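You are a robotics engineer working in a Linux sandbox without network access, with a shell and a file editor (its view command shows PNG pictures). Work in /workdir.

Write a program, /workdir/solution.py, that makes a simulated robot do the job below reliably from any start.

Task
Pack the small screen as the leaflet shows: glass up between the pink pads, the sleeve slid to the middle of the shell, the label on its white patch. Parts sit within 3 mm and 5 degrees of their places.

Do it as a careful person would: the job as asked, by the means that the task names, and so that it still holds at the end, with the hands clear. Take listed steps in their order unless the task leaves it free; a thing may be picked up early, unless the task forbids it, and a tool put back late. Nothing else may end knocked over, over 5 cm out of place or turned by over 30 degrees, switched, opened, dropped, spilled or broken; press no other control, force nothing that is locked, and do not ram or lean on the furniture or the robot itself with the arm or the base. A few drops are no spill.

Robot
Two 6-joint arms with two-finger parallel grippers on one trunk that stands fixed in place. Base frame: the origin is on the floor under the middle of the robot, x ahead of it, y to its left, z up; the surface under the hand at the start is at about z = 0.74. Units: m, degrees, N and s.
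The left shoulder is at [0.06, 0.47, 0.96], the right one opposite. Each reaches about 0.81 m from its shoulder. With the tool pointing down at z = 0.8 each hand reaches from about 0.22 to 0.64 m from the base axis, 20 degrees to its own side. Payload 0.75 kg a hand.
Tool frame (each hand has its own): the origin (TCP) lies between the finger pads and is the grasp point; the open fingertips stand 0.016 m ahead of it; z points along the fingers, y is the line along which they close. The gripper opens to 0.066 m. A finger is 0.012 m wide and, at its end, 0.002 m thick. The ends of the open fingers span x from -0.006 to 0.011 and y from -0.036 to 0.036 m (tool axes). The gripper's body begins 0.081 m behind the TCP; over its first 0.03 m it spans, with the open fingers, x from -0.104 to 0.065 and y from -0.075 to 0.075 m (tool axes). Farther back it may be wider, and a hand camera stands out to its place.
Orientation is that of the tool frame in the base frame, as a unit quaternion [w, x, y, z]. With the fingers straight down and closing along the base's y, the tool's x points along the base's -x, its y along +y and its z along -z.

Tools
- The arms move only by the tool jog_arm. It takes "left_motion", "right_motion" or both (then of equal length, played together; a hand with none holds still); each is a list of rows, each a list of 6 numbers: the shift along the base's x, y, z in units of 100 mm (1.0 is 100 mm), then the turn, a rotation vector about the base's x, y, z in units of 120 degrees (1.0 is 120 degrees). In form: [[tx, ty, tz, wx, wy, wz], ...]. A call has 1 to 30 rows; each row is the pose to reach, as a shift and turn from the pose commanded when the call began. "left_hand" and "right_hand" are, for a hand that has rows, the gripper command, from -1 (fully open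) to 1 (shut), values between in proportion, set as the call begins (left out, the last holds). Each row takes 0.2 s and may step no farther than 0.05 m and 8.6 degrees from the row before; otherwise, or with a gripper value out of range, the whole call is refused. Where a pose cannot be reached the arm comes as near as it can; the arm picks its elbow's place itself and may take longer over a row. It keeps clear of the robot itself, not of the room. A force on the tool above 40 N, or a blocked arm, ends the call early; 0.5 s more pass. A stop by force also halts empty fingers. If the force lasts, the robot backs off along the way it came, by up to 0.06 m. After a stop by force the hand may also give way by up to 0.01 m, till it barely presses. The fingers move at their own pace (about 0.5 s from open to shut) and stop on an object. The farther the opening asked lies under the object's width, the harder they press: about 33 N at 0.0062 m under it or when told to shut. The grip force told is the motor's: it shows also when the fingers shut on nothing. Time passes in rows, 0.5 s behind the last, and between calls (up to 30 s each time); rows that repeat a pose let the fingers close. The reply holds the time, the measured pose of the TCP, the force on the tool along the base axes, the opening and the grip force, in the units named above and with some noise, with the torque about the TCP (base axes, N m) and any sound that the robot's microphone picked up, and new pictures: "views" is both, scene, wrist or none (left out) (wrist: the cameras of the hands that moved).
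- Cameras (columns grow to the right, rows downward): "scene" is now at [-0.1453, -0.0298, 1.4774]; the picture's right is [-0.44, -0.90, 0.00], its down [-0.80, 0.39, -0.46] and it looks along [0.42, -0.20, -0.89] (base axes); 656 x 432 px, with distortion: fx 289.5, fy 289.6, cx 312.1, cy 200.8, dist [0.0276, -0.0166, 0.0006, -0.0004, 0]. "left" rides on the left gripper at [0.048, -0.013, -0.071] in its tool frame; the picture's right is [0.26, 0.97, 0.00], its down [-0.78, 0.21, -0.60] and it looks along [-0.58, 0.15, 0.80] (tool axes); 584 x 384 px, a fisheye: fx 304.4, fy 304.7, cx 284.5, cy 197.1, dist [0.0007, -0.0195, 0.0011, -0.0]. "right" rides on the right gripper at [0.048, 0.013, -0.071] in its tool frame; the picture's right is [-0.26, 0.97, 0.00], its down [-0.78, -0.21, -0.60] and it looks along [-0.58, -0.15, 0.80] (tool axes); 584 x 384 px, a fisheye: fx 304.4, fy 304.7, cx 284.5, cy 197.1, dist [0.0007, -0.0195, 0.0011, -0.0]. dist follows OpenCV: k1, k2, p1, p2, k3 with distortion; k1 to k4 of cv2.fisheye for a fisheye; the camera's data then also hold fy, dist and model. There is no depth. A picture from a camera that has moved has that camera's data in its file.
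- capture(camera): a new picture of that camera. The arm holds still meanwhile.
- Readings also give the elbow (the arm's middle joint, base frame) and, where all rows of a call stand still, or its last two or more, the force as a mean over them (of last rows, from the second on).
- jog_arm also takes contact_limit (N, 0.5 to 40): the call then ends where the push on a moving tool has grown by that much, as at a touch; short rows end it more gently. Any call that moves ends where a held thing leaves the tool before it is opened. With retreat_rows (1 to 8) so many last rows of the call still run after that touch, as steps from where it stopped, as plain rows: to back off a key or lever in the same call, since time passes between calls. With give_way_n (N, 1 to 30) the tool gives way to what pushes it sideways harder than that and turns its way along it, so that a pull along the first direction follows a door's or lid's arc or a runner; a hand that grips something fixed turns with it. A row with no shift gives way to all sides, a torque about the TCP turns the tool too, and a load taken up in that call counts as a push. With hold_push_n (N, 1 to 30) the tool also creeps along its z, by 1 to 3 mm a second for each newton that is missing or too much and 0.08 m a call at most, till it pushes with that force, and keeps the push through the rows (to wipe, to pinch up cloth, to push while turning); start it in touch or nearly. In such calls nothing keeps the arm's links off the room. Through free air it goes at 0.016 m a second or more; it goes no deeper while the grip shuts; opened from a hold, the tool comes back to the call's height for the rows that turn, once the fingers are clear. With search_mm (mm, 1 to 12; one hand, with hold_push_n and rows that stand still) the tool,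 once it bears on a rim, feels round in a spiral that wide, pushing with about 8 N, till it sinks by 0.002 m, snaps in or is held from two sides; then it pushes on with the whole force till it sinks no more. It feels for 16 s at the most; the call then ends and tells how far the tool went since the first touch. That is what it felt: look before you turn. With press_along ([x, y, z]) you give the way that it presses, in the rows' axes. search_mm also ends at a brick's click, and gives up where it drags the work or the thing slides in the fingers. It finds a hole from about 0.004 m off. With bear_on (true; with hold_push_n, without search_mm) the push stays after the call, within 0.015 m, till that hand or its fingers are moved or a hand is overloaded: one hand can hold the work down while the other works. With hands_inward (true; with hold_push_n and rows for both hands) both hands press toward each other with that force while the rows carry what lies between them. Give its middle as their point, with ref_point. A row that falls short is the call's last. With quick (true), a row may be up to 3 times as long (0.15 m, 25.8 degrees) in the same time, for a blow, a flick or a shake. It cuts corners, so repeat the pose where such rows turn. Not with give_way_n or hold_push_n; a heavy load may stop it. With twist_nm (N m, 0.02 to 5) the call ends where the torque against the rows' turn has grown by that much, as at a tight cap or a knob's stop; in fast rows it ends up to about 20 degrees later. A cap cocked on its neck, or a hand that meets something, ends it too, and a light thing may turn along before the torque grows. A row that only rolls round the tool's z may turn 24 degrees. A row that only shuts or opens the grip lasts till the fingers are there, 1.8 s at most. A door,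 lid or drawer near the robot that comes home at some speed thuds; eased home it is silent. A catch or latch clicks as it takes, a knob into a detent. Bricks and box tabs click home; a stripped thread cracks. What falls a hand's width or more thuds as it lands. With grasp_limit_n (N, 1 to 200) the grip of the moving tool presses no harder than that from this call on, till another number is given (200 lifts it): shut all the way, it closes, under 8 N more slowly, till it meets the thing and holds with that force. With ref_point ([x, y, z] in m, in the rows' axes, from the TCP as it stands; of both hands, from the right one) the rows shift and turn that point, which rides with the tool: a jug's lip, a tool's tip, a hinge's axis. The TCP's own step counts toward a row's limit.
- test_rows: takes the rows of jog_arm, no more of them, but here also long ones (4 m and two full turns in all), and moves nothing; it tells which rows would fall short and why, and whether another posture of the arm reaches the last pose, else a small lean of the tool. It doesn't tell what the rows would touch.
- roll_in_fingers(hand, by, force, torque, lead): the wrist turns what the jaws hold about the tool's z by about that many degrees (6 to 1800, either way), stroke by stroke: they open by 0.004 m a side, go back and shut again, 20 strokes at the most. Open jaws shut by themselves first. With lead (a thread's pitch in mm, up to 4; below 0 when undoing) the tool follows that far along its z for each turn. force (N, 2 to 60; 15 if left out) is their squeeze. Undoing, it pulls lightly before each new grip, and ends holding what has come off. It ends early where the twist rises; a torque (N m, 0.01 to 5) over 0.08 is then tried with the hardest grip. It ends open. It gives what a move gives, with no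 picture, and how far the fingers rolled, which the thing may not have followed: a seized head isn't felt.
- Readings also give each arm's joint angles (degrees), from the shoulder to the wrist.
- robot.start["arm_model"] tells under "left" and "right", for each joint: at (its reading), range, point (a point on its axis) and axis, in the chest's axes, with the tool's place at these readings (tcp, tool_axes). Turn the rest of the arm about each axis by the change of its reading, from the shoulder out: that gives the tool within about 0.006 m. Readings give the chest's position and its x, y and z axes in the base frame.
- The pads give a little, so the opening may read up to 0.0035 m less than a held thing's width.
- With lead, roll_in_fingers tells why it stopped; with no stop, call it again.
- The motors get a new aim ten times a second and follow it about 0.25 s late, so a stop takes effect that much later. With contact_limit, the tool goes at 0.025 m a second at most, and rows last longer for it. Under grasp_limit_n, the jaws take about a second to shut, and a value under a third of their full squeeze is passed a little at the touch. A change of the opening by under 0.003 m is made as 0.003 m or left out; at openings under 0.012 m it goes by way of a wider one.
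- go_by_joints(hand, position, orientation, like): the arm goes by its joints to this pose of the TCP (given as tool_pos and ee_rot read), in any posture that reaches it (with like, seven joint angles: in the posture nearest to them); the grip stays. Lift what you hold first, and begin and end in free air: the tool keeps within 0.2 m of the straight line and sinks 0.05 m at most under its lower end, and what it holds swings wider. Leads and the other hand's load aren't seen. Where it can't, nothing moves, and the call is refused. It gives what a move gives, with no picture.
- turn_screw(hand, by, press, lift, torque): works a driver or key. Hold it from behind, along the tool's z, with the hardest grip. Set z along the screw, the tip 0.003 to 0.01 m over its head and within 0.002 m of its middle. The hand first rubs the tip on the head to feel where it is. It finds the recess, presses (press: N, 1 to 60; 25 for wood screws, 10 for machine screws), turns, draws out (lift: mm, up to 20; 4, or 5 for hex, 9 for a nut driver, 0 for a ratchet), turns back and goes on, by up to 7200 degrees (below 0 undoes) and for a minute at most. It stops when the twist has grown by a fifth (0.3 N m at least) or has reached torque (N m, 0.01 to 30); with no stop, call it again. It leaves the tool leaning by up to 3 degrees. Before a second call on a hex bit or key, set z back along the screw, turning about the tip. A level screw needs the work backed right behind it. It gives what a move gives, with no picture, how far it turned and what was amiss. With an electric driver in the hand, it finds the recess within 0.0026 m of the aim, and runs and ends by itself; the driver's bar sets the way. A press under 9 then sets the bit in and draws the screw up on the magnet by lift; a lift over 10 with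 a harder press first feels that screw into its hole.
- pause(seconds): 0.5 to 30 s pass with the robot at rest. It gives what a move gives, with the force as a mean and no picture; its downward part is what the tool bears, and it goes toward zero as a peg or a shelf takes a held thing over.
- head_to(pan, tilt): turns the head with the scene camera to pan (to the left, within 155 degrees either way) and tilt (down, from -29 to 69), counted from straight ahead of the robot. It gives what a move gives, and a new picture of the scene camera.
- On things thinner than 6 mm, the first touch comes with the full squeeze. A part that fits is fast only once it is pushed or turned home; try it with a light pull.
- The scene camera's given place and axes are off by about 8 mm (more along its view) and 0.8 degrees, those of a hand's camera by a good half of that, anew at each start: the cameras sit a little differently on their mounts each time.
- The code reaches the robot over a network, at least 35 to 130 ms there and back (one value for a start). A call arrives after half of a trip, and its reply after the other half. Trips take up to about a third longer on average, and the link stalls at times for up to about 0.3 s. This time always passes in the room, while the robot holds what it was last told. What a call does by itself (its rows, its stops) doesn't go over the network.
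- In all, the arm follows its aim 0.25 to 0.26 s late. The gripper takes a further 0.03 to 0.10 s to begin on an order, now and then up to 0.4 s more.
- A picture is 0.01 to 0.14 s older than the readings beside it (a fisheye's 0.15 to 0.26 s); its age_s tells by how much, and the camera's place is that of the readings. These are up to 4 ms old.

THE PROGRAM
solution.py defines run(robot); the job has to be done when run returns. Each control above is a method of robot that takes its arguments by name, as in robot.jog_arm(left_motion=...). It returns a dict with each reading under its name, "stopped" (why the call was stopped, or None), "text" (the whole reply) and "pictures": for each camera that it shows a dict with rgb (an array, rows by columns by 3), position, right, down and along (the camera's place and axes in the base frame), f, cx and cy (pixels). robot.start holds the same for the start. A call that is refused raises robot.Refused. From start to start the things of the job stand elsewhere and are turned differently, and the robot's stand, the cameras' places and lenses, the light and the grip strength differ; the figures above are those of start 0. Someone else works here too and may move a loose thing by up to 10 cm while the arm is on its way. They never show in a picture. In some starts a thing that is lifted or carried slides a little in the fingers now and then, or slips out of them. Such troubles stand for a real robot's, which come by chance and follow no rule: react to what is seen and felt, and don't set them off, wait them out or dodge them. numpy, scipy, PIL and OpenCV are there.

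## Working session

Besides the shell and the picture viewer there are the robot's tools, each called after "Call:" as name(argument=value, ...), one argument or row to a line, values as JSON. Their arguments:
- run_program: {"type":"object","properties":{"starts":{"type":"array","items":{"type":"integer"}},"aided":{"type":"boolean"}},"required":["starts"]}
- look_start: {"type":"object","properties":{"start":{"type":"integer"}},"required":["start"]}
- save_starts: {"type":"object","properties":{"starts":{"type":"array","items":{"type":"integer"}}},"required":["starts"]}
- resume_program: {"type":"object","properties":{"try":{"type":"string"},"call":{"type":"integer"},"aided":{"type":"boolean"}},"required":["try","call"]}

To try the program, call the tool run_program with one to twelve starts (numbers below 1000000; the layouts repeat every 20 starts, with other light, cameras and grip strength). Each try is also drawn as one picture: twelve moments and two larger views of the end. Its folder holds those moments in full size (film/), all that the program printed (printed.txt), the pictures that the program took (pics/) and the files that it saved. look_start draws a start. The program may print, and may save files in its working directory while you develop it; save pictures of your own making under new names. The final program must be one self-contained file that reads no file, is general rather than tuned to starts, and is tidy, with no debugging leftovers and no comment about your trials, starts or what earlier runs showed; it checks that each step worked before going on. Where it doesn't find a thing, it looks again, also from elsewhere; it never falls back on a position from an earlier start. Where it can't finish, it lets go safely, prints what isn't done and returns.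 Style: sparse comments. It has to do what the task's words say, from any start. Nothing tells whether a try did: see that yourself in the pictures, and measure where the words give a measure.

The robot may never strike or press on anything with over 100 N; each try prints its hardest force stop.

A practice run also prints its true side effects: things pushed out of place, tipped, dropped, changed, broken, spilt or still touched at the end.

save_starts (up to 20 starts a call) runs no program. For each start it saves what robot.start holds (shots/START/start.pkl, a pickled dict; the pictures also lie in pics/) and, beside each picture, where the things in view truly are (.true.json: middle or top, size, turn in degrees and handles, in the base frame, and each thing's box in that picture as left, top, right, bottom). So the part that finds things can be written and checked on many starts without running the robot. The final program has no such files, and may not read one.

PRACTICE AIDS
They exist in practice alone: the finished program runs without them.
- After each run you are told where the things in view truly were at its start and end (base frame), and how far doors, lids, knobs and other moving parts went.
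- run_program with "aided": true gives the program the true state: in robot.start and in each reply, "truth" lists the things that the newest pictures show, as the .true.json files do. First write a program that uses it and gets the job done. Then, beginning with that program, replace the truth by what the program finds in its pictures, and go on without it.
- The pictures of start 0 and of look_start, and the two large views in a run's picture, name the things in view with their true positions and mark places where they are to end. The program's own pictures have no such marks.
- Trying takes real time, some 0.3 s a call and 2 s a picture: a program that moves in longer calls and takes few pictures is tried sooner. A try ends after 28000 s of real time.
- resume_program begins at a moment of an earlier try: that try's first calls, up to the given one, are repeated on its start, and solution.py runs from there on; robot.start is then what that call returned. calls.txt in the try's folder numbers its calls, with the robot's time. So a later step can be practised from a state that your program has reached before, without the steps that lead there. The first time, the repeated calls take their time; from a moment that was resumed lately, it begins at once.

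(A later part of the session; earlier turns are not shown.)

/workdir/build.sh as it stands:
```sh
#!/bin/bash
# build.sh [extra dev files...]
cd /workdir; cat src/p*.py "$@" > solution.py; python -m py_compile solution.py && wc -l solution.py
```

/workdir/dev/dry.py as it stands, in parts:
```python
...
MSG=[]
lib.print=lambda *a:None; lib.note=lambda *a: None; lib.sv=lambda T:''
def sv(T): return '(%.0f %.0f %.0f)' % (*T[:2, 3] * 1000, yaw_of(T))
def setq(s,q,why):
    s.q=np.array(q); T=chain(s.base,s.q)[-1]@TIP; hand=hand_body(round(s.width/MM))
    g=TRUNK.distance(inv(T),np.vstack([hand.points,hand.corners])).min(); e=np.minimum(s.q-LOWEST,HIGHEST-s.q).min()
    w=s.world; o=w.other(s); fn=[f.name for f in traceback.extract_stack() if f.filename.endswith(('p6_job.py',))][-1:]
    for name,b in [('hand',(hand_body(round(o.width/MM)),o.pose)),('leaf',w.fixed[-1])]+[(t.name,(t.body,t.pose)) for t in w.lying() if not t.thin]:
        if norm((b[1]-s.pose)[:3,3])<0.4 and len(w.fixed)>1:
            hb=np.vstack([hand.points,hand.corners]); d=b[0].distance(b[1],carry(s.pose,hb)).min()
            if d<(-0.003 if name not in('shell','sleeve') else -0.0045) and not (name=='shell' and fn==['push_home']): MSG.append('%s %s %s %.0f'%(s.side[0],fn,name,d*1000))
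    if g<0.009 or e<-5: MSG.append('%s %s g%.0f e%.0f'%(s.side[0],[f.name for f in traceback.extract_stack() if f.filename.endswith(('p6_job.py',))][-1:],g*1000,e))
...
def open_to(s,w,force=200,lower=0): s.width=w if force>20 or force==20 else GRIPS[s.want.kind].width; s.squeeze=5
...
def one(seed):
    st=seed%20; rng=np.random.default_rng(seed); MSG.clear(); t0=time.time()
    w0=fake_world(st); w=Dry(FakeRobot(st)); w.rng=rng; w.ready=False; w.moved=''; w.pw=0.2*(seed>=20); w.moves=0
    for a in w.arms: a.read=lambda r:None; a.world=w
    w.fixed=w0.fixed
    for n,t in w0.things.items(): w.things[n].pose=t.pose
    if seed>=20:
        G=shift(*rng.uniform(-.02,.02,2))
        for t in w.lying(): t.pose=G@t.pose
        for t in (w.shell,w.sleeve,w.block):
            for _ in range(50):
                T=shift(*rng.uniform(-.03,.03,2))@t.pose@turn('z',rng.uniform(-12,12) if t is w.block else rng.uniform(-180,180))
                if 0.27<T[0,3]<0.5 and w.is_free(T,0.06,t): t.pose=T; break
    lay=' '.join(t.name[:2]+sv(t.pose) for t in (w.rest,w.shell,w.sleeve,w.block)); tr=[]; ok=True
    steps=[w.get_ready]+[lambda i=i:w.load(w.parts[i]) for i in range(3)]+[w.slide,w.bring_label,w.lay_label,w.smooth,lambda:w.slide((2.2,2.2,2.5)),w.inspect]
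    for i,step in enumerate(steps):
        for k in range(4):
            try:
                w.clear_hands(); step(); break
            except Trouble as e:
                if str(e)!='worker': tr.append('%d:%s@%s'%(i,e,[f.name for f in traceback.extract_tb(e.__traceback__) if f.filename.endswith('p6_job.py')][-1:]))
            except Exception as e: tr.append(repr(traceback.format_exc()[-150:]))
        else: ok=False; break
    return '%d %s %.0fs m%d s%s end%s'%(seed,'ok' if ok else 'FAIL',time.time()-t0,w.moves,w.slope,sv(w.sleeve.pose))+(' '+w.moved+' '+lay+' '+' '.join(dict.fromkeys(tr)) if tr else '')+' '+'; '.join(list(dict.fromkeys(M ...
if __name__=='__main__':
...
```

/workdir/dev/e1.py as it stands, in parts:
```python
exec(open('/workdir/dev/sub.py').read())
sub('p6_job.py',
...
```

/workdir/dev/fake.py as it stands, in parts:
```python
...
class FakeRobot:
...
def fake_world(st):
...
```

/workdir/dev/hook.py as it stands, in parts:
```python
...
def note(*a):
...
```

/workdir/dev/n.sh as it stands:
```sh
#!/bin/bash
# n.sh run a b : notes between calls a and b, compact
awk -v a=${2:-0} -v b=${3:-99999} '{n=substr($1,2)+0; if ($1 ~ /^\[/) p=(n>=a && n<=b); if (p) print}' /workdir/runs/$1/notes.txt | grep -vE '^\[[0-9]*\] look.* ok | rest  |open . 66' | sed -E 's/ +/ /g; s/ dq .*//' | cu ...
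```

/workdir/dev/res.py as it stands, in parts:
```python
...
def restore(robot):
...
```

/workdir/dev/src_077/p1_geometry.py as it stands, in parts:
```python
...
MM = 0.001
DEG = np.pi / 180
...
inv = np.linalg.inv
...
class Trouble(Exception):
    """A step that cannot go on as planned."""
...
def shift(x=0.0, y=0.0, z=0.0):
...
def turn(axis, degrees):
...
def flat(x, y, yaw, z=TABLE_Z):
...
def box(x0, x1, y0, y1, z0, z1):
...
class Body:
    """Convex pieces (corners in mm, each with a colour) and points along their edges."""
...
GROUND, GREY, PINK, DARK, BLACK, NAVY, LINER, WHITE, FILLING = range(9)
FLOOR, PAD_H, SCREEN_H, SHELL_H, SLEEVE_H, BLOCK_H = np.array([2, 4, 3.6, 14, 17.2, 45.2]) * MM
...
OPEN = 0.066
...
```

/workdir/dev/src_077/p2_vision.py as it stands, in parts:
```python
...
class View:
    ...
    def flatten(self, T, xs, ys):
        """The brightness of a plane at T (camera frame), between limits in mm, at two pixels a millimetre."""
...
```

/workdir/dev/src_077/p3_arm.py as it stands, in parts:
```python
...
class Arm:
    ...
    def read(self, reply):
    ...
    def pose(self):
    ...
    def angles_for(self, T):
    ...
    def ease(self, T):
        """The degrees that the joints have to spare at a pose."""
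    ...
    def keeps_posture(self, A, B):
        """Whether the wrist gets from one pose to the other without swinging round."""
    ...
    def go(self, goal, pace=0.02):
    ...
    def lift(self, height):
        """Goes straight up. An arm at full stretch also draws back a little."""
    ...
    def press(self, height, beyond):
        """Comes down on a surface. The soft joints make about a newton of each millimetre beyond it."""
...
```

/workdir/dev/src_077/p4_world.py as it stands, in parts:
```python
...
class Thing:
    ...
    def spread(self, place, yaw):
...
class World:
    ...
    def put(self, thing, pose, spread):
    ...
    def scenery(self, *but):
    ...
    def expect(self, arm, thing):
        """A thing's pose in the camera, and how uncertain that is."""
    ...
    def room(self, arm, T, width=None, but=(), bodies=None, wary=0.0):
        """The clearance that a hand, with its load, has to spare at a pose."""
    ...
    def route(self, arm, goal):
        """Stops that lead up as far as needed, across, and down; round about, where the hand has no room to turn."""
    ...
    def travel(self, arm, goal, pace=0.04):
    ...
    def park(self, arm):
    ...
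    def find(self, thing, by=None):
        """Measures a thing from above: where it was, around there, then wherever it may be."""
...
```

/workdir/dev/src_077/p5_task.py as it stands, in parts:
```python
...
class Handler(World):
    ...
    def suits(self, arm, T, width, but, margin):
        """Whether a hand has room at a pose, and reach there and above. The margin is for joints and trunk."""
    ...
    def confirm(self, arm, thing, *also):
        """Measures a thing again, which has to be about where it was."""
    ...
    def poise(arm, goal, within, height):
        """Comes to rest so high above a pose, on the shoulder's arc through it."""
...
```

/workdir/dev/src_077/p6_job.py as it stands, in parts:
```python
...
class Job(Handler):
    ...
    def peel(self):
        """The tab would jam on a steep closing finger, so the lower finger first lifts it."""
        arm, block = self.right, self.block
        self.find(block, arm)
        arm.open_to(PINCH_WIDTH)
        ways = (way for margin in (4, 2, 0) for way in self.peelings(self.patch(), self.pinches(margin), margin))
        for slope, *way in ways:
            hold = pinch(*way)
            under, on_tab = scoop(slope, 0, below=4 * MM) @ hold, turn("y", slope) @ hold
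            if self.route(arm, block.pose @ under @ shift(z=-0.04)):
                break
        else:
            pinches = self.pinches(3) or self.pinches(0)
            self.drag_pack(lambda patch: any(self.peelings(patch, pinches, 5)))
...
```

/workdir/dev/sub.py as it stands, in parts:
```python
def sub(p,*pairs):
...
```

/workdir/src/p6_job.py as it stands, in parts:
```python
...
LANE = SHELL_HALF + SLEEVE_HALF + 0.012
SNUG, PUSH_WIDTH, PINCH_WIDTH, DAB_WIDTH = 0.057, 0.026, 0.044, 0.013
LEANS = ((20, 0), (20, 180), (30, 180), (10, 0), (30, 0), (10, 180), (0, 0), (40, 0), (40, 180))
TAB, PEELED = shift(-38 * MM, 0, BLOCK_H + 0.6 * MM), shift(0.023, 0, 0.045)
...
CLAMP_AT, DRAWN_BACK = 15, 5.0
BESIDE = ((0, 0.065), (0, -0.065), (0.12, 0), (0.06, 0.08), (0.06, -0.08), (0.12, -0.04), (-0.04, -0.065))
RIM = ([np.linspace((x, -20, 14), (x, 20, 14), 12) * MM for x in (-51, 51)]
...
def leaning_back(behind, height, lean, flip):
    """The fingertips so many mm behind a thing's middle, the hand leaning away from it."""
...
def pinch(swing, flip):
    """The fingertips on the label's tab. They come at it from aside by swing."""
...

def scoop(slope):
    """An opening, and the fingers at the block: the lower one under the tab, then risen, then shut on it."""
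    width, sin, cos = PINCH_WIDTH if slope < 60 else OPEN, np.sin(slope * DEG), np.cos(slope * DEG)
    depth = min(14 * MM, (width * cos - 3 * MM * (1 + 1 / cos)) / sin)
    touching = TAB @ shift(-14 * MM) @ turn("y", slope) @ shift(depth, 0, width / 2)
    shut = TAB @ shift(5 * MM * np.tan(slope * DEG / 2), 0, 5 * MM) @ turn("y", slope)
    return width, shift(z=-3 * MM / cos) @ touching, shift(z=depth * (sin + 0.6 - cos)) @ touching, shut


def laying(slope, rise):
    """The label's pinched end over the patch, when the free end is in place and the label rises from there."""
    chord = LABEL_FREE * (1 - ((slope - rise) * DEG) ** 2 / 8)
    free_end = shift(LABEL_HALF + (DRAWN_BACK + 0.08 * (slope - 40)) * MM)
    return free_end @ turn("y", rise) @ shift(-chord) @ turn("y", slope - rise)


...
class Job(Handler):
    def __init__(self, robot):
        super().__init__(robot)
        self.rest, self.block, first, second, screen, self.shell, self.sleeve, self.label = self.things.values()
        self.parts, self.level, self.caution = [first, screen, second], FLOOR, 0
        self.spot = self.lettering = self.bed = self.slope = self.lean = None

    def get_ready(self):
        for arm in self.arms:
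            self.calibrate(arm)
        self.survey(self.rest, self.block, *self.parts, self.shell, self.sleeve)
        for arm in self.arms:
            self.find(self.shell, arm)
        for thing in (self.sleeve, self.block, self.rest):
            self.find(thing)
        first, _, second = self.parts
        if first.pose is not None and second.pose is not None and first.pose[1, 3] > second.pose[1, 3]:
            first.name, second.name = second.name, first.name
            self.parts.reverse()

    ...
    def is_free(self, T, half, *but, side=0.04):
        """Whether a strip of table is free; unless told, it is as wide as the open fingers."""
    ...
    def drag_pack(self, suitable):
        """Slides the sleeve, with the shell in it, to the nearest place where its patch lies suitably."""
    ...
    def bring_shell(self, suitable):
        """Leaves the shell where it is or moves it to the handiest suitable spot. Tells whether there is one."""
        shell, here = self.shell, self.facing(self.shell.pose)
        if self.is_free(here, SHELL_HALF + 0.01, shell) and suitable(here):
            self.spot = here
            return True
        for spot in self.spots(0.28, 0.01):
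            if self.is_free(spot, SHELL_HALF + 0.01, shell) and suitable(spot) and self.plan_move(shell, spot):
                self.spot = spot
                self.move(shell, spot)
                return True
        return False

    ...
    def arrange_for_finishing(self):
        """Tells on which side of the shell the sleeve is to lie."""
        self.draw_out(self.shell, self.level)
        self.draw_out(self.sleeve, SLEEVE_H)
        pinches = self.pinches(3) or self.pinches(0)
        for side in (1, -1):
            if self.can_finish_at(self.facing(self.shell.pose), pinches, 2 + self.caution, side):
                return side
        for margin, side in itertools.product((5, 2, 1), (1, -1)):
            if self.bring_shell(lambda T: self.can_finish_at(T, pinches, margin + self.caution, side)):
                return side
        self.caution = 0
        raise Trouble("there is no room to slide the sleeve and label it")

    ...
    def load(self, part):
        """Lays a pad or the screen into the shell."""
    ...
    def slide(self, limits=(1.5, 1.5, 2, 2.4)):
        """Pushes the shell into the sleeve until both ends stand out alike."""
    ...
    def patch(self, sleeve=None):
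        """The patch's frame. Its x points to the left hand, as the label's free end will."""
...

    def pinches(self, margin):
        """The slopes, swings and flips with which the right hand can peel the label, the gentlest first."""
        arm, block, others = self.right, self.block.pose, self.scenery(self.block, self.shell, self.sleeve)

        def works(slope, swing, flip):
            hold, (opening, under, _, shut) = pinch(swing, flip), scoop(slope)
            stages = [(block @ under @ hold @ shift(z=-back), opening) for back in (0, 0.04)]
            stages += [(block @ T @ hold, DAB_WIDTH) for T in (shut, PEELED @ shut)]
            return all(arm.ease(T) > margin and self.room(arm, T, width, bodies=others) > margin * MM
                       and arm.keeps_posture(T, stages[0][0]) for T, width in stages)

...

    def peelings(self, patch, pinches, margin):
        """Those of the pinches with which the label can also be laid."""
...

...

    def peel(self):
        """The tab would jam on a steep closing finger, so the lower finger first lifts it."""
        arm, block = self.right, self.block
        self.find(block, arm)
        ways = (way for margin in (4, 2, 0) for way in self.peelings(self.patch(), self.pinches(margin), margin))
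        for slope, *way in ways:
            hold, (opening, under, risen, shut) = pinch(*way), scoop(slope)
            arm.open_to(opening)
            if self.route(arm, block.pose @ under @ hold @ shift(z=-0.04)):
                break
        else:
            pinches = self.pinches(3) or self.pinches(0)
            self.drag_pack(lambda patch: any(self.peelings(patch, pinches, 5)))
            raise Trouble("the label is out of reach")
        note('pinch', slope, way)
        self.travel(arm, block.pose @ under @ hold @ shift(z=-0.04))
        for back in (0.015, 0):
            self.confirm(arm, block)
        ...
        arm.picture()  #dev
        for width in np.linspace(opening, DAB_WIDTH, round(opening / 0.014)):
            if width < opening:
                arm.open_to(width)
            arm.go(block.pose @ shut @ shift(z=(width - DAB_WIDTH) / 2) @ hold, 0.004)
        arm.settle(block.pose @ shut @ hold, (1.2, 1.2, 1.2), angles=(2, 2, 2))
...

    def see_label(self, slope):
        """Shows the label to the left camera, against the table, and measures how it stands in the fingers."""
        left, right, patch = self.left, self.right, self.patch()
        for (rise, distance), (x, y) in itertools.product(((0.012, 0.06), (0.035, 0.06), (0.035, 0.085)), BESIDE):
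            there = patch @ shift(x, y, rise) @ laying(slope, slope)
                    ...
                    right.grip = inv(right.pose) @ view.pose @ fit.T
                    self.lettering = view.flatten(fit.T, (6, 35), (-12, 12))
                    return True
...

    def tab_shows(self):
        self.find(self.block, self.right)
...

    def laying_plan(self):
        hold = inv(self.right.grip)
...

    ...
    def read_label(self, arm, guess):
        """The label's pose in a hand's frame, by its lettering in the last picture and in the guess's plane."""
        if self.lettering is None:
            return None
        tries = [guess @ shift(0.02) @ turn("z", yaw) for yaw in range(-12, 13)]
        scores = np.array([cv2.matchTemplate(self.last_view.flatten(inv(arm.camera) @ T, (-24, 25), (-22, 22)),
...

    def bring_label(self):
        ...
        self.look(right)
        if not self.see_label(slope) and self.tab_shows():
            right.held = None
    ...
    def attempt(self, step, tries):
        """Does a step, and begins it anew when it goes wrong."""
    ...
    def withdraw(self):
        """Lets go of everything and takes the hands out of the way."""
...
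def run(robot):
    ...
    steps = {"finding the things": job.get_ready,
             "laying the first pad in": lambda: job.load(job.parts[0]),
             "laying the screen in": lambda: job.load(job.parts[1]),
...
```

```bash
cd /workdir/dev; ./n.sh 080_start84 439 600
```

```text
[441] r block q 1.00 n 227 d 225 chi 4.1 inn (-0.0 0.5 0.3 | 0.3 -0.0 -0.0) (332.7 -381.4 740.0 | 0.0 0.0 -10.5)
[442] open r 48.0 -> 48.0 f 0.0 moved [-0.45 -0.24 -0.37]
[445] r block q 0.99 n 181 d 195 chi 1.5 inn (-0.4 0.6 -0.1 | 0.1 0.1 0.2) (332.6 -381.3 740.0 | 0.0 0.0 -10.4)
[447] push 0 up -0.0 (-46.6 -1.7 17.3 | -179.8 10.0 179.8) [-0.5, 0.0, 0.8] (-46.8 -2.7 15.8 | -179.9 9.8 179.1)
[448] push 1 up -0.0 (-45.8 -2.9 15.3 | -180.0 9.7 179.0) [-2.9, -1.1, 1.1] (-42.8 -1.8 15.8 | 180.0 10.0 178.7)
[449] push 2 up -1.2 (-45.0 -2.1 14.7 | -179.7 9.6 179.4) [-10.7, -2.8, 11.0] (-38.8 -0.4 14.5 | 179.9 10.0 178.3)
[450] push 3 up 1.8 (-43.5 -0.9 15.3 | -179.8 9.6 179.2) [-10.2, -0.2, 5.5] (-34.8 0.5 16.4 | 179.5 10.5 177.9)
[451] push 4 up 0.1 (-43.3 -0.6 15.2 | -179.8 9.4 179.1) [-15.9, -1.2, 13.1] (-30.8 0.7 16.5 | 179.4 10.7 177.4)
[452] push 5 up 2.4 (-37.2 0.6 16.8 | 179.8 10.3 178.2) [-12.4, 1.7, 10.8] (-26.8 0.7 19.0 | 179.0 11.2 176.8)
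[453] push 6 up 1.7 (-33.0 0.6 18.6 | 179.4 10.7 177.4) [-11.8, 1.8, 7.6] (-22.9 0.1 20.8 | 178.7 11.5 176.1)
[454] push 7 up 0.8 (-29.2 0.2 19.9 | 179.0 11.0 176.8) [-8.7, 2.1, 4.3] (-18.9 -0.4 21.6 | 178.4 11.8 175.5)
[455] push 8 up -0.2 (-26.9 0.1 19.7 | 179.2 11.1 176.8) [-14.8, 2.6, 10.9] (-14.9 -0.7 21.3 | 178.3 11.9 174.9)
[456] push 9 up 1.8 (-22.4 -0.1 20.8 | 178.8 11.4 176.0) [-7.5, 1.1, 1.7] (-11.0 -1.1 23.1 | 178.0 12.3 174.3)
[457] push 10 up -1.0 (-21.9 -0.2 20.8 | 178.7 11.1 175.9) [-18.5, 0.1, 15.2] (-7.0 -1.3 22.1 | 178.0 12.3 173.9)
[458] push 11 up 3.0 (-13.4 -0.9 22.7 | 178.2 11.9 174.7) [-9.3, 1.9, 4.4] (-3.1 -1.5 25.2 | 177.5 12.9 173.3)
[459] push 12 up -0.2 (-9.4 -1.1 23.4 | 178.3 12.4 174.4) [-13.1, 1.2, 10.2] (0.9 -1.3 24.9 | 177.4 13.0 172.9)
[460] push 13 up 1.6 (-6.8 -0.4 23.8 | 178.0 12.5 173.8) [-11.8, 1.4, 7.0] (4.9 -1.0 26.5 | 177.1 13.4 172.4)
[466] hyp (365.3 -391.9 740.0 | 0.0 0.0 -12.0) q 1.00 n 227 (366.9 -391.8 740.0 | 0.4 -0.1 -16.3)
[466] r block q 1.00 n 227 d 225 chi 1.4 inn (0.6 -4.2 0.0 | 0.4 -0.1 -5.9) (366.7 -392.1 740.0 | 0.0 0.0 -16.3)
```

```bash
cd /workdir/dev; cat > e2.py <<'E'
exec(open('/workdir/dev/sub.py').read())
s=open('/workdir/src/p6_job.py').read()
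a=s.index('def scoop(slope):'); b=s.index('def laying(slope, rise):')
s=s[:a]+'''def scoop(slope):
    """The fingers at the block: the lower one under the tab, then risen, then both shut on it."""
    touching = TAB @ shift(-14 * MM) @ turn("y", slope) @ shift(14 * MM, 0, PINCH_WIDTH / 2)
    shut = TAB @ shift(4 * MM * np.tan(slope * DEG / 2), 0, 4 * MM) @ turn("y", slope)
    return shift(z=-3 * MM / np.cos(slope * DEG)) @ touching, shift(z=12 * MM * np.sin(slope * DEG)) @ touching, shut


def strain(way):
    """How apt a pinch is to shove the label along its liner instead of lifting the tab."""
    return way[0] + abs(way[1]) / 5


'''+s[b:]
a=s.index('    def pinches(self, margin):'); b=s.index('    def peelings(self')
s=s[:a]+'''    def pinches(self, margin, block=None):
        """The slopes, swings and flips with which the right hand can peel the label, the gentlest first."""
        arm, others = self.right, self.scenery(self.block, self.shell, self.sleeve)
        block = self.block.pose if block is None else block

        def works(slope, swing, flip):
            hold, (under, _, shut) = pinch(swing, flip), scoop(slope)
            stages = [(block @ under @ hold @ shift(z=-back), PINCH_WIDTH) for back in (0, 0.03)]
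            stages += [(block @ T @ hold, DAB_WIDTH) for T in (shut, PEELED @ shut)]
            return all(arm.ease(T) > margin and self.room(arm, T, width, bodies=others) > margin * MM
                       and arm.keeps_posture(T, stages[0][0]) for T, width in stages)

        ways = itertools.product(range(35, self.steepest + 1, 5), (0, 20, -20, 35, -35), (90, -90))
        return sorted((way for way in ways if works(*way)), key=strain)

    def make_room(self):
        """Pushes the block a little outward if the trunk is in the way of a gentle pinch. The tab is straddled."""
        arm, block = self.right, self.block
        goal = block.home @ shift(LEEWAY)
        self.find(block, arm)
        for _ in range(3):
            here, there = (min(map(strain, self.pinches(3, T)), default=99) for T in (block.pose, goal))
            way = (inv(block.pose) @ goal)[0, 3]
            pushes = (leaning_back(48, 0.015, *lean) for lean in LEANS if 10 <= lean[0] <= 30)
            push = next((T for T in pushes if self.suits(arm, block.pose @ T, STRADDLE, (block,), 1)), None)
            note('room', here, there, way * 1000, push is not None and sv(push))
            if here <= max(there, 42) or way < 5 * MM or push is None or not self.is_free(goal, 0.04, block):
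                return
            self.travel(arm, shift(z=0.05) @ block.pose @ push)
            self.confirm(arm, block)
            arm.open_to(STRADDLE)
            arm.go(block.pose @ push, 0.008)
            # Rising meanwhile keeps the fingers from pressing the block to the table.
            arm.go(block.pose @ shift(way + 0.014, 0, 0.012) @ push, 0.004)
            note('pushed', sv(inv(block.pose @ push) @ arm.pose), arm.reply['right_ft_force'])
            arm.go(shift(*-8 * MM * goal[:3, 0]) @ arm.pose, 0.004)
            arm.lift(0.04)
            arm.open_to(OPEN)
            self.put(block, goal, block.spread(20, 10))
            self.find(block, arm)

'''+s[b:]
open('/workdir/src/p6_job.py','w').write(s)
sub('p6_job.py',
('''SNUG, PUSH_WIDTH, PINCH_WIDTH, DAB_WIDTH = 0.057, 0.026, 0.044, 0.013''','''SNUG, STRADDLE, PUSH_WIDTH, PINCH_WIDTH, DAB_WIDTH, LEEWAY = 0.057, 0.048, 0.026, 0.044, 0.013, 0.041'''),
('''self.parts, self.level, self.caution = [first, screen, second], FLOOR, 0''','''self.parts, self.level, self.caution, self.steepest = [first, screen, second], FLOOR, 0, 40'''),
('''            self.find(thing)
        first, _, second = self.parts''','''            self.find(thing)
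        self.block.home = self.block.pose
        first, _, second = self.parts'''),
('''        self.caution = 0
        raise Trouble("there is no room to slide''','''        self.caution, self.steepest = 0, min(self.steepest + 5, 55)
        raise Trouble("there is no room to slide'''),
('''        ways = (way for margin in (4, 2, 0)''','''        arm.open_to(PINCH_WIDTH)
        ways = (way for margin in (3, 0)'''),
('''            hold, (opening, under, risen, shut) = pinch(*way), scoop(slope)
            arm.open_to(opening)
            if self.route(arm, block.pose @ under @ hold @ shift(z=-0.04)):''','''            hold, (under, risen, shut) = pinch(*way), scoop(slope)
            if self.route(arm, block.pose @ under @ hold @ shift(z=-0.03)):'''),
('''            self.drag_pack(lambda patch: any(self.peelings(patch, pinches, 5)))
''','''            self.drag_pack(lambda patch: any(self.peelings(patch, pinches, 5)))
            self.steepest = min(self.steepest + 5, 55)
'''),
('''        self.travel(arm, block.pose @ under @ hold @ shift(z=-0.04))
        for back in (0.015, 0):''','''        self.travel(arm, block.pose @ under @ hold @ shift(z=-0.03))
        for back in (0.013, 0):'''),
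('''        for width in np.linspace(opening, DAB_WIDTH, round(opening / 0.014)):
            if width < opening:
                arm.open_to(width)
''','''        for width in (0.028, DAB_WIDTH):
            arm.open_to(width)
'''),
('''             "laying the first pad in"''','''             "making room at the label's block": job.make_room,
             "laying the first pad in"'''))
E
python e2.py; sed -i 's/steps=\[w.get_ready\]+/steps=[w.get_ready,w.make_room]+/' dry.py; sed -i "s/s%s end%s'%(seed,'ok' if ok else 'FAIL',time.time()-t0,w.moves,w.slope,/%s s%s end%s'%(seed,'ok' if ok else 'FAIL',time.time()-t0,w.moves,PIN[:],w.slope,/; s/^MSG=\[\]/MSG=[]; PIN=[]/; s/lib.note=lambda \*a: None/lib.note=lambda *a: PIN.append(a[1:] if a[0]=='pinch' else a[0]) if a[0] in('pinch','pushed','drag') else None/; s/MSG.clear();/MSG.clear(); PIN.clear();/" dry.py; grep -n "reply" fake.py | head; OMP_NUM_THREADS=1 timeout 570 python dry.py 0 20
```

```text
0 ok 62s m3 [(45, [-35, 90])] s40 end(356 -115 -63)  re(410 121 17) sh(388 -142 -178) sl(432 -275 -21) bl(320 -388 20) 5:there is no room to slide the sleeve and label it@['arrange_for_finishing'] 
1 ok 15s m4 [(35, [20, 90])] s40 end(302 -199 -79) 
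2 ok 5s m3 [(35, [-20, 90])] s40 end(350 -113 -65) 
3 ok 5s m3 [(35, [20, 90])] s40 end(353 -111 -64) 
4 ok 5s m3 ['pushed', (35, [0, -90])] s40 end(380 -87 -60) r ['make_room'] block -7; r ['make_room'] block -11; r ['make_room'] block -4
5 ok 5s m2 [(35, [20, -90])] s40 end(353 -109 -63) 
6 FAIL 139s m1 [] sNone end(454 -276 -82)  re(349 170 -14) sh(348 -98 144) sl(454 -276 -82) bl(334 -393 1) 5:there is no room to slide the sleeve and label it@['arrange_for_finishing'] 
7 ok 6s m2 [(35, [-20, 90])] s40 end(294 -66 -84) 
8 ok 6s m3 [(35, [35, 90])] s40 end(382 -49 -58) 
9 ok 6s m2 [(35, [20, 90])] s40 end(337 -100 -71) 
10 ok 5s m2 [(35, [0, 90])] s40 end(375 -128 -62) 
11 ok 13s m4 [(35, [35, -90])] s40 end(313 -112 -55) 
12 ok 5s m2 [(35, [0, 90])] s40 end(355 -133 -64) 
13 ok 5s m3 [(35, [0, -90])] s40 end(353 -129 -63) 
14 ok 6s m2 [(35, [20, 90])] s45 end(431 -83 -74) 
15 ok 6s m3 [(35, [-35, 90])] s40 end(326 -181 -77) 
16 ok 6s m2 [(35, [0, 90])] s40 end(265 -163 -88) 
17 ok 5s m3 [(35, [20, -90])] s40 end(351 -114 -65) 
18 ok 6s m2 [(35, [-35, -90])] s40 end(353 -110 -64) 
19 ok 6s m2 [(35, [-35, -90])] s40 end(264 -163 -89) 
```

```bash
cd /workdir/dev; cat > q16.py <<'E'
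from fake import *
import lib
lib.note=lambda *a:None; lib.sv=lambda T:''
for st in (0,4,6):
    w0=fake_world(st); w=Job(FakeRobot(st)); w.fixed=w0.fixed; arm=w.right
    for n,t in w0.things.items(): w.things[n].pose=t.pose
    B=w.block.pose
    for lean in (20,10,0,-10):
      for fl in (0,180):
        T=B@leaning_back(44+28*np.tan((20-lean)*DEG),0.015,lean,fl)
        print(st,lean,fl,arm.angles_for(T).round(),'room %.0f'%(w.room(arm,T,STRADDLE,bodies=w.scenery(w.block))*1000),'block %.0f'%(w.room(arm,T,STRADDLE,bodies=[(Body([(box(-34.7,34.7,-34.7,34.7,0,45),DARK)]),B)])*1000))
E
OMP_NUM_THREADS=1 python q16.py
```

```text
0 20 0 [  16.    6.  161.  168.    7. -172.] room 5 block 1
0 20 180 [ 15.   6. 162. 170.   9.   6.] room -26 block -26
0 10 0 [ 16.   6. 155.   4.   9.  -7.] room 15 block 0
0 10 180 [ 16.   6. 156.   5.   8. 172.] room -10 block -10
0 0 0 [ 17.   9. 148.   0.  23.  -3.] room 16 block 0
0 0 180 [ 17.   8. 150.  -0.  22. 177.] room 8 block 4
0 -10 0 [ 17.  13. 142.  -1.  35.  -2.] room 16 block 1
0 -10 180 [ 17.  12. 143.  -1.  35. 178.] room 16 block 4
4 20 0 [ 34.  10. 153. -78.  14. 120.] room 16 block 1
4 20 180 [ 36.  10. 154. -82.  14. -54.] room -26 block -26
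4 10 0 [ 29.  10. 148. -24.  16.  61.] room 16 block 0
4 10 180 [  30.    9.  149.  -25.   15. -116.] room -3 block -3
4 0 0 [ 24.  12. 143.  -0.  25.  34.] room 16 block 0
4 0 180 [  25.   11.  144.    0.   25. -145.] room 16 block 4
4 -10 0 [ 20.  15. 137.   8.  36.  23.] room 16 block 1
4 -10 180 [  21.   15.  138.    9.   36. -156.] room 16 block 4
6 20 0 [  25.    8.  157. -112.    9.  135.] room 16 block 1
6 20 180 [  26.    8.  159. -119.    9.  -37.] room -26 block -26
6 10 0 [ 22.   8. 152. -17.  12.  37.] room 16 block 0
6 10 180 [  22.    7.  153.  -19.   11. -140.] room -3 block -3
6 0 0 [ 19.  10. 145.  -0.  24.  18.] room 16 block 0
6 0 180 [  19.   10.  147.    0.   24. -162.] room 16 block 4
6 -10 0 [ 17.  14. 139.   5.  36.  12.] room 16 block 1
6 -10 180 [  17.   13.  140.    5.   36. -168.] room 16 block 4
```

```bash
cd /workdir/dev; cat > e3.py <<'E'
exec(open('/workdir/dev/sub.py').read())
sub('p6_job.py',
('''            pushes = (leaning_back(48, 0.015, *lean) for lean in LEANS if 10 <= lean[0] <= 30)''',
'''            pushes = (leaning_back(52 - 0.4 * lean, 0.02, lean, 0) for lean in (20, 10, 0))'''),
('shift(way + 0.014, 0, 0.012)','shift(way + 0.014, 0, 0.008)'))
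E
python e3.py; OMP_NUM_THREADS=1 timeout 570 python dry.py s 0 4 6 20 24 26 40 44 46
```

```text
0 ok 6s m3 ['pushed', (35, [-35, 90])] s40 end(354 -113 -63) r ['make_room'] block -8; r ['make_room'] block -11
4 ok 6s m3 ['pushed', (35, [0, -90])] s40 end(380 -87 -60) r ['make_room'] block -7; r ['make_room'] block -11
6 ok 6s m2 ['pushed', (35, [20, 90])] s45 end(329 -184 -75) r ['make_room'] block -4; r ['make_room'] block -11
20 ok 6s m3 [(35, [-35, 90])] s40 end(350 -112 -63) 
24 ok 7s m4 ['pushed', (35, [20, 90])] s40 end(339 -58 -71) r ['make_room'] block -6; r ['make_room'] block -11
26 ok 16s m4 ['pushed', (35, [35, -90])] s40 end(329 -76 -53) r ['make_room'] block -4; r ['make_room'] block -11
40 FAIL 233s m2 [] sNone end(447 -253 -161) shell(445 -93 124) re(419 129 17) sh(423 -136 124) sl(447 -253 -161) bl(306 -372 9) 5:there is no room to slide the sleeve and label it@['arrange_for_finishing'] 
44 ok 7s m4 ['pushed', (35, [20, 90])] s40 end(353 -110 -61) r ['make_room'] block -4; r ['make_room'] block -11
46 ok 18s m6 ['pushed', (40, [20, 90])] s40 end(298 -119 -67)  re(365 153 -14) sh(351 -108 -60) sl(455 -272 101) bl(331 -402 0) 5:the sleeve does not come into line@['line_up'] r ['make_room'] block -8; r ['make_room'] block -11
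```

```bash
cd /workdir/dev; cat > q16.py <<'E'
from fake import *
import lib
lib.note=lambda *a:None; lib.sv=lambda T:''
w0=fake_world(0); w=Job(FakeRobot(0)); w.fixed=w0.fixed; arm=w.right
for n,t in w0.things.items(): w.things[n].pose=t.pose
w.steepest=55
for B in (flat(.306,-.372,9),flat(.32,-.388,20),flat(.334,-.393,1),flat(.337,-.378,-10)):
    w.block.pose=B
    print([w.suits(arm,B@leaning_back(52-0.4*l,0.02,l,0),STRADDLE,(w.block,),1) for l in (20,10,0)], w.is_free(B@shift(LEEWAY),0.04,w.block))
    for d in (0,0.035,0.041): print('  ',d,w.pinches(3,B@shift(d))[:8])
E
OMP_NUM_THREADS=1 python q16.py
```

```text
[np.False_, np.False_, np.True_] True
   0 []
   0.035 [(50, -35, 90), (55, -35, 90), (55, -35, -90)]
   0.041 [(45, -35, 90), (50, -35, 90), (50, -35, -90), (55, -35, 90), (55, -35, -90)]
[np.False_, np.False_, np.True_] True
   0 [(50, -35, 90), (55, -35, 90), (55, -35, -90)]
   0.035 [(35, -35, 90), (35, -35, -90), (40, -35, 90), (40, -35, -90), (45, -20, 90), (45, -20, -90), (45, -35, 90), (45, -35, -90)]
   0.041 [(35, -35, 90), (35, -35, -90), (40, -20, 90), (40, -35, 90), (40, -35, -90), (45, -20, 90), (45, -20, -90), (45, -35, 90)]
[np.False_, np.True_, np.True_] True
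   0 []
   0.035 [(35, 35, 90), (35, 35, -90), (40, 20, -90), (40, 35, 90), (40, 35, -90), (45, 20, 90), (45, 20, -90), (45, 35, 90)]
   0.041 [(35, 20, 90), (35, 20, -90), (35, 35, 90), (35, 35, -90), (40, 20, 90), (40, 20, -90), (40, 35, 90), (40, 35, -90)]
[np.True_, np.True_, np.True_] True
   0 [(50, 35, -90), (55, 35, 90), (55, 35, -90)]
   0.035 [(35, 20, 90), (35, 20, -90), (40, 0, -90), (35, 35, 90), (35, 35, -90), (40, 20, 90), (40, 20, -90), (45, 0, 90)]
   0.041 [(35, 0, -90), (35, 20, 90), (35, 20, -90), (40, 0, -90), (35, 35, 90), (35, 35, -90), (40, 20, 90), (40, 20, -90)]
```

```bash
cd /workdir/dev; cat > y15.py <<'E'
def run(robot):
    job=restore(robot); job.block.home=job.block.pose
    for step in (job.make_room,job.bring_label,job.lay_label,job.smooth,lambda: job.slide((2.2, 2.2, 2.5)),job.inspect):
        job.attempt(step,2)
    job.withdraw()
E
python res.py 077_start84 439 y15.py
```

```text
2094 solution.py
```

Call:
resume_program(
  try="077_start84",
  call=439,
)

```text
start 84: the program ran to its end; ended at 982 s after 180 calls; force stops 0; side effects: none; picture: runs/081_start84/film.png
truly, at the start (base frame, m): moulded screen shell middle [0.437, -0.071, 0.747], turned -48.0 degrees; foam pad middle [0.436, 0.07, 0.756], turned 12.0 degrees; small phone screen middle [0.416, 0.162, 0.756], turned 12.0 degrees; foam pad middle [0.395, 0.255, 0.756], turned 12.0 degrees; card sleeve middle [0.284, -0.12, 0.749], turned -118.0 degrees; sleeve label middle [0.31, -0.373, 0.785], turned -10.0 degrees; ribbed pad rest middle [0.416, 0.162, 0.747], turned -78.0 degrees; label block middle [0.337, -0.378, 0.762], turned -100.0 degrees; sleeve leaflet middle [0.672, -0.158, 0.873], turned -77.0 degrees
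truly, at the end (base frame, m): moulded screen shell middle [0.356, -0.068, 0.748], turned 119.0 degrees; foam pad middle [0.356, -0.068, 0.752], turned -61.0 degrees; card sleeve middle [0.357, -0.069, 0.749], turned 119.0 degrees; sleeve label middle [0.357, -0.07, 0.757], turned 118.0 degrees; label block middle [0.377, -0.384, 0.762], turned -100.0 degrees; ribbed pad rest middle [0.416, 0.162, 0.747], turned -78.0 degrees
label (-1.0 0.8 0.0 | 0.0 0.0 -2.0)
label (-1.0 0.8 -0.0 | 0.0 0.0 -2.0)
```

```bash
cd /workdir/dev; ./n.sh 081_start84 439 600 | grep -E "room|push|pinch|label|TROUB|open r 0|lay|drag"; python q12.py 081_start84:$(grep -oP '^\[\K\d+(?=\] settle|\]     settle)' ../runs/081_start84/notes.txt | head -1)
```

```text
[441] room 99 39.0 41.045292830645565 (-48.0 0.0 20.7 | 180.0 10.0 180.0)
[448] pushed (-45.5 -0.3 2.7 | 0.8 1.4 -0.6) [-9.8, -0.2, 3.7]
[454] room 39.0 39.0 0.9446028769061199 (-48.0 0.0 20.7 | 180.0 10.0 180.0)
[465] pinch 35 [20, -90]
[489] open r 0.0 -> 0.3 f 1.6 moved [ 0.1 -0.21 -0.07]
[506] label q 1.00 n 174 (1.0 -0.2 0.0 | -0.1 -0.2 1.2)
[506] lay 40 (35, 0)
```

View /workdir/v/a.png

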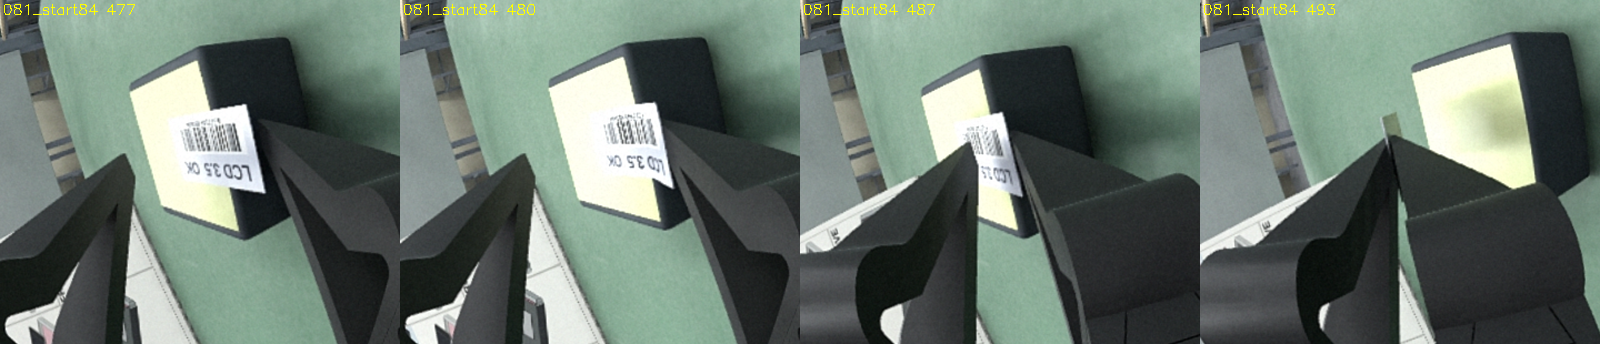

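```bash
cd /workdir/dev; head -3 ../runs/078_start84/calls.txt | cut -c1-150; sed -n 478,482p ../runs/078_start84/calls.txt | cut -c1-120; cat > y16.py <<'E'
def run(robot):
    job=restore(robot); arm,block=job.right,job.block; arm.held=None; arm.open_to(OPEN); job.park(job.left)
    job.find(block,arm)
    for depth in (1.5,3):
        touch=leaning_back(8,BLOCK_H,0,0)
        job.travel(arm,shift(z=0.05)@block.pose@touch); job.confirm(arm,block)
        arm.open_to(DAB_WIDTH)
        job.poise(arm,block.pose@touch,3,8*MM); arm.press((block.pose@touch)[2,3],depth*MM)
        P=arm.pose; note('down',sv(inv(block.pose)@P),arm.reply['right_ft_force'])
        arm.go(shift(*-0.008*block.pose[:3,0])@shift(z=-depth*MM)@P,0.003); note('drawn',sv(inv(block.pose)@arm.pose),arm.reply['right_ft_force'])
        arm.lift(0.03); arm.open_to(OPEN); job.find(block,arm)
E
python res.py 078_start84 480 y16.py
```

```text
1 0.8 s go_by_joints
2 1.7 s go_by_joints
3 4.9 s jog_arm
478 753.2 s jog_arm
479 754.3 s pause
480 754.5 s capture
481 759.4 s jog_arm
482 760.6 s jog_arm
2100 solution.py
```

Call:
resume_program(
  try="078_start84",
  call=480,
)

```text
start 84: the program ran to its end; ended at 814 s after 36 calls; force stops 0; side effects: none; picture: runs/082_start84/film.png
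truly, at the start (base frame, m): moulded screen shell middle [0.437, -0.071, 0.747], turned -48.0 degrees; foam pad middle [0.436, 0.07, 0.756], turned 12.0 degrees; small phone screen middle [0.416, 0.162, 0.756], turned 12.0 degrees; foam pad middle [0.395, 0.255, 0.756], turned 12.0 degrees; card sleeve middle [0.284, -0.12, 0.749], turned -118.0 degrees; sleeve label middle [0.31, -0.373, 0.785], turned -10.0 degrees; ribbed pad rest middle [0.416, 0.162, 0.747], turned -78.0 degrees; label block middle [0.337, -0.378, 0.762], turned -100.0 degrees; sleeve leaflet middle [0.672, -0.158, 0.873], turned -77.0 degrees
truly, at the end (base frame, m): moulded screen shell middle [0.357, -0.067, 0.748], turned 119.0 degrees; foam pad middle [0.357, -0.066, 0.752], turned -61.0 degrees; card sleeve middle [0.358, -0.068, 0.749], turned 119.0 degrees; sleeve label middle [0.324, -0.375, 0.785], turned -10.0 degrees; label block middle [0.337, -0.378, 0.762], turned -100.0 degrees; ribbed pad rest middle [0.416, 0.162, 0.747], turned -78.0 degrees; sleeve leaflet middle [0.672, -0.158, 0.873], turned -77.0 degrees
```

```bash
cd /workdir/dev; ./n.sh 082_start84 480 600 | grep -E "down|drawn|block"; python - <<'E'
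import pickle,numpy as np,cv2
L=[l for l in pickle.load(open('../runs/082_start84/log.pkl','rb')) if l[0]=='capture']
cv2.imwrite('../v/a.png',np.hstack([cv2.resize(np.array(l[2]['pictures']['right']['rgb'])[20:300,130:430],None,fx=1.2,fy=1.2) for l in L][:5])[...,::-1])
E
```

```text
[487] r block q 0.81 n 227 d 223 chi 0.9 inn (-0.5 -0.3 0.3 | -0.3 0.3 -0.1) (332.4 -381.4 740.0 | 0.0 0.0 -10.5)
[490] r block q 0.82 n 240 d 200 chi 1.3 inn (-0.1 0.1 -0.0 | -0.2 0.3 -0.1) (332.5 -381.4 740.0 | 0.0 0.0 -10.4)
[496] down (-9.8 -0.7 44.5 | -178.9 -1.7 -180.0) [-2.6, -0.4, 8.8]
[497] drawn (-13.9 -0.3 44.6 | -179.4 -1.1 180.0) [3.6, -1.0, 1.9]
[502] r block q 0.81 n 227 d 226 chi 1.0 inn (-0.0 0.1 0.5 | 0.0 0.3 -0.1) (332.5 -381.4 740.0 | 0.0 0.0 -10.5)
[505] r block q 0.82 n 240 d 202 chi 1.2 inn (-0.1 0.3 -0.1 | -0.1 0.2 -0.1) (332.6 -381.3 740.0 | 0.0 0.0 -10.4)
[510] down (-8.7 0.5 44.5 | -179.1 -1.6 179.5) [-2.2, -2.1, 7.6]
[511] drawn (-8.9 0.8 44.5 | -179.8 -0.4 179.3) [5.4, -1.2, 4.0]
[516] r block q 0.81 n 227 d 225 chi 0.8 inn (-0.1 -0.2 0.5 | -0.0 0.2 -0.1) (332.6 -381.4 740.0 | 0.0 0.0 -10.5)
```

View /workdir/v/a.png

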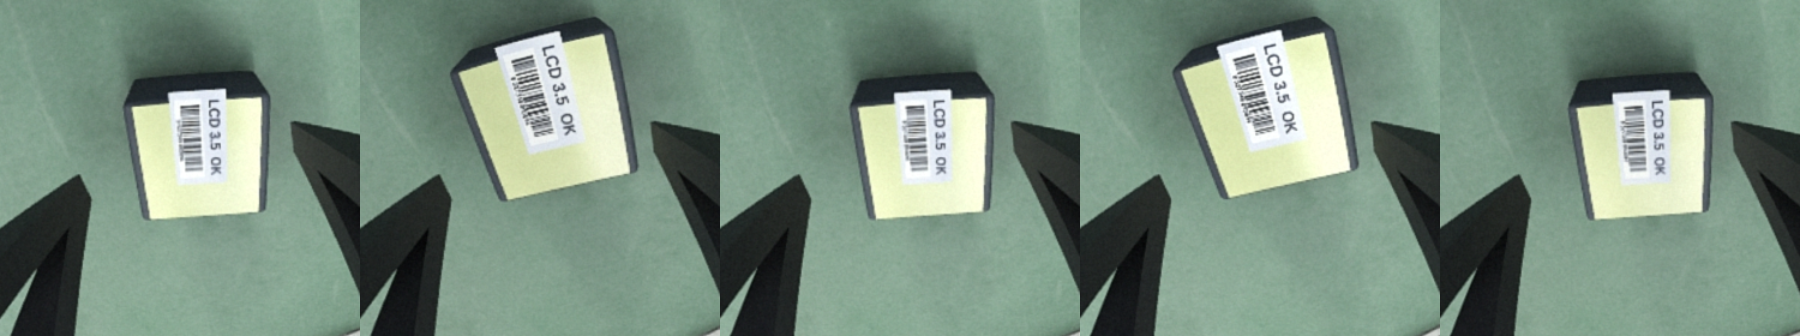

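```bash
cd /workdir/dev; sed -i 's/-0.008\*block/-0.02*block/; s/leaning_back(8,BLOCK_H,0,0)/leaning_back(-4,BLOCK_H,0,0)/; s/for depth in (1.5,3)/for depth in (3,6)/' y16.py; python res.py 078_start84 480 y16.py
```

```text
2100 solution.py
```

Call:
resume_program(
  try="078_start84",
  call=480,
)

```text
start 84: the program ran to its end; ended at 817 s after 36 calls; force stops 0; side effects: none; picture: runs/083_start84/film.png
truly, at the start (base frame, m): moulded screen shell middle [0.437, -0.071, 0.747], turned -48.0 degrees; foam pad middle [0.436, 0.07, 0.756], turned 12.0 degrees; small phone screen middle [0.416, 0.162, 0.756], turned 12.0 degrees; foam pad middle [0.395, 0.255, 0.756], turned 12.0 degrees; card sleeve middle [0.284, -0.12, 0.749], turned -118.0 degrees; sleeve label middle [0.31, -0.373, 0.785], turned -10.0 degrees; ribbed pad rest middle [0.416, 0.162, 0.747], turned -78.0 degrees; label block middle [0.337, -0.378, 0.762], turned -100.0 degrees; sleeve leaflet middle [0.672, -0.158, 0.873], turned -77.0 degrees
truly, at the end (base frame, m): moulded screen shell middle [0.357, -0.067, 0.748], turned 119.0 degrees; foam pad middle [0.357, -0.066, 0.752], turned -61.0 degrees; card sleeve middle [0.358, -0.068, 0.749], turned 119.0 degrees; sleeve label middle [0.324, -0.375, 0.785], turned -10.0 degrees; label block middle [0.337, -0.378, 0.762], turned -100.0 degrees; ribbed pad rest middle [0.416, 0.162, 0.747], turned -78.0 degrees; sleeve leaflet middle [0.672, -0.158, 0.873], turned -77.0 degrees
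```

```bash
cd /workdir/dev; ./n.sh 083_start84 480 600 | grep -E "down|drawn|block"
```

```text
[487] r block q 0.81 n 227 d 223 chi 1.0 inn (-0.2 -0.2 0.4 | -0.2 0.2 -0.2) (332.5 -381.4 740.0 | 0.0 0.0 -10.5)
[490] r block q 0.87 n 224 d 197 chi 2.3 inn (0.0 0.2 -0.2 | -0.4 0.3 -0.0) (332.7 -381.4 740.0 | 0.0 0.0 -10.4)
[496] down (3.5 -0.0 44.3 | -179.1 -1.3 179.8) [-1.5, -1.5, 9.8]
[497] drawn (-8.7 1.1 44.4 | -179.9 -0.1 179.5) [5.3, -1.2, 4.1]
[502] r block q 0.82 n 236 d 225 chi 1.2 inn (-0.3 -0.4 0.5 | -0.1 0.2 -0.2) (332.7 -381.4 740.0 | 0.0 0.0 -10.5)
[505] r block q 0.84 n 230 d 199 chi 1.3 inn (-0.2 -0.3 -0.1 | -0.5 0.2 0.1) (332.7 -381.4 740.0 | 0.0 0.0 -10.4)
[509] down (3.3 0.0 44.2 | -179.2 -1.7 -179.9) [-5.0, -2.0, 17.0]
[510] drawn (-5.4 2.4 44.5 | 179.7 0.0 179.6) [7.5, -2.2, 8.8]
[516] r block q 0.81 n 226 d 225 chi 0.6 inn (-0.1 0.1 0.4 | 0.0 0.2 -0.1) (332.7 -381.4 740.0 | 0.0 0.0 -10.5)
```

```bash
cd /workdir/dev; cat > e4.py <<'E'
exec(open('/workdir/dev/sub.py').read())
s=open('/workdir/src/p6_job.py').read()
a=s.index('def scoop(slope):'); b=s.index('def strain(way):')
s=s[:a]+'''def scoop(slope, slid=0.0):
    """The fingers at a label that has slid so far: the lower one under the tab, then risen, then both shut on it."""
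    tab, height, cos = TAB @ shift(slid), 4 * MM + np.clip(slid, 0, 5 * MM), np.cos(slope * DEG)
    touching = tab @ shift(-14 * MM) @ turn("y", slope) @ shift(min(14 * MM, (16.5 * MM - slid) / cos), 0, PINCH_WIDTH / 2)
    shut = tab @ shift(height * np.tan(slope * DEG / 2), 0, height) @ turn("y", slope)
    return shift(z=-3 * MM / cos) @ touching, shift(z=12 * MM * np.sin(slope * DEG)) @ touching, shut


'''.replace('''    touching = tab @ shift(-14 * MM) @ turn("y", slope) @ shift(min(14 * MM, (16.5 * MM - slid) / cos), 0, PINCH_WIDTH / 2)
''','''    depth = min(14 * MM, (16.5 * MM - slid) / cos)
    touching = tab @ shift(-14 * MM) @ turn("y", slope) @ shift(depth, 0, PINCH_WIDTH / 2)
''')+s[b:]
a=s.index('    def tab_shows(self):'); b=s.index('    def laying_plan(self):')
s=s[:a]+s[b:]
open('/workdir/src/p6_job.py','w').write(s)
sub('p6_job.py',
('''    def peel(self):
        """The tab would jam on a steep closing finger, so the lower finger first lifts it."""
        arm, block = self.right, self.block
        self.find(block, arm)
''','''    def find_label(self):
        """How far the label has slid along its liner; None if it is not on the block."""
        arm = self.right
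        self.find(self.block, arm)
        tab = self.expect(arm, self.block)[0] @ TAB
        if self.lettering is None:
            self.lettering = self.last_view.flatten(tab, *LETTERS)
        seen = self.read_label(arm, arm.camera @ tab @ shift(8 * MM))
        return None if seen is None else (inv(arm.camera @ tab) @ seen)[0, 3]

    def peel(self):
        """Lifts the tab with the lower finger, and keeps that one in place while the hand closes."""
        arm, block, slid = self.right, self.block, self.find_label()
        if slid is None:
            raise Trouble("the label is not on its block")
'''),
('pinch(*way), scoop(slope)\n            if self.route','pinch(*way), scoop(slope, slid)\n            if self.route'),
("note('pinch', slope, way)","note('pinch', slope, way, slid * 1000)"),
('view.flatten(fit.T, (6, 35), (-12, 12))','view.flatten(fit.T, *LETTERS)'),
('''BESIDE = (''','''LETTERS = (6, 35), (-12, 12)
BESIDE = ('''),
('''        if self.lettering is None:
            return None
        tries''','''        tries'''),
('''        if not self.see_label(slope) and self.tab_shows():''','''        if not self.see_label(slope) and self.find_label() is not None:'''),
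('''        left, right, patch = self.left, self.right, self.patch()
        for (rise''','''        left, right, patch, looks = self.left, self.right, self.patch(), 0
        for (rise'''),
('''                    return True
        return False

    def laying_plan''','''                    return True
            looks += 1
            if looks == 4:
                break
        return False

    def laying_plan'''))
E
python e4.py; grep -n "label q" ../runs/07[3-7]*/notes.txt | awk -F: '{print $1}' | uniq -c | awk '$1>1'; python - <<'E'
from w1 import *
import base64
w,L=load('077_start84',439); tab=w.expect(w.right,w.block)[0]@TAB
t=w.last_view.flatten(tab,*LETTERS)
open('y16.py','w').write('''
def run(robot):
    job=restore(robot); job.block.home=job.block.pose; job.right.held=None
    job.lettering=np.frombuffer(base64.b64decode(%r),np.float32).reshape(%r).copy()
    for step in (job.make_room,job.bring_label,job.lay_label,job.smooth,lambda: job.slide((2.2, 2.2, 2.5)),job.inspect):
        job.attempt(step,2)
    job.withdraw()
'''%(base64.b64encode(t.tobytes()),t.shape))
E
python res.py 078_start84 480 y16.py
```

```text
    504 ../runs/077_start84/notes.txt
    447 ../runs/077_start86/notes.txt
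2106 solution.py
```

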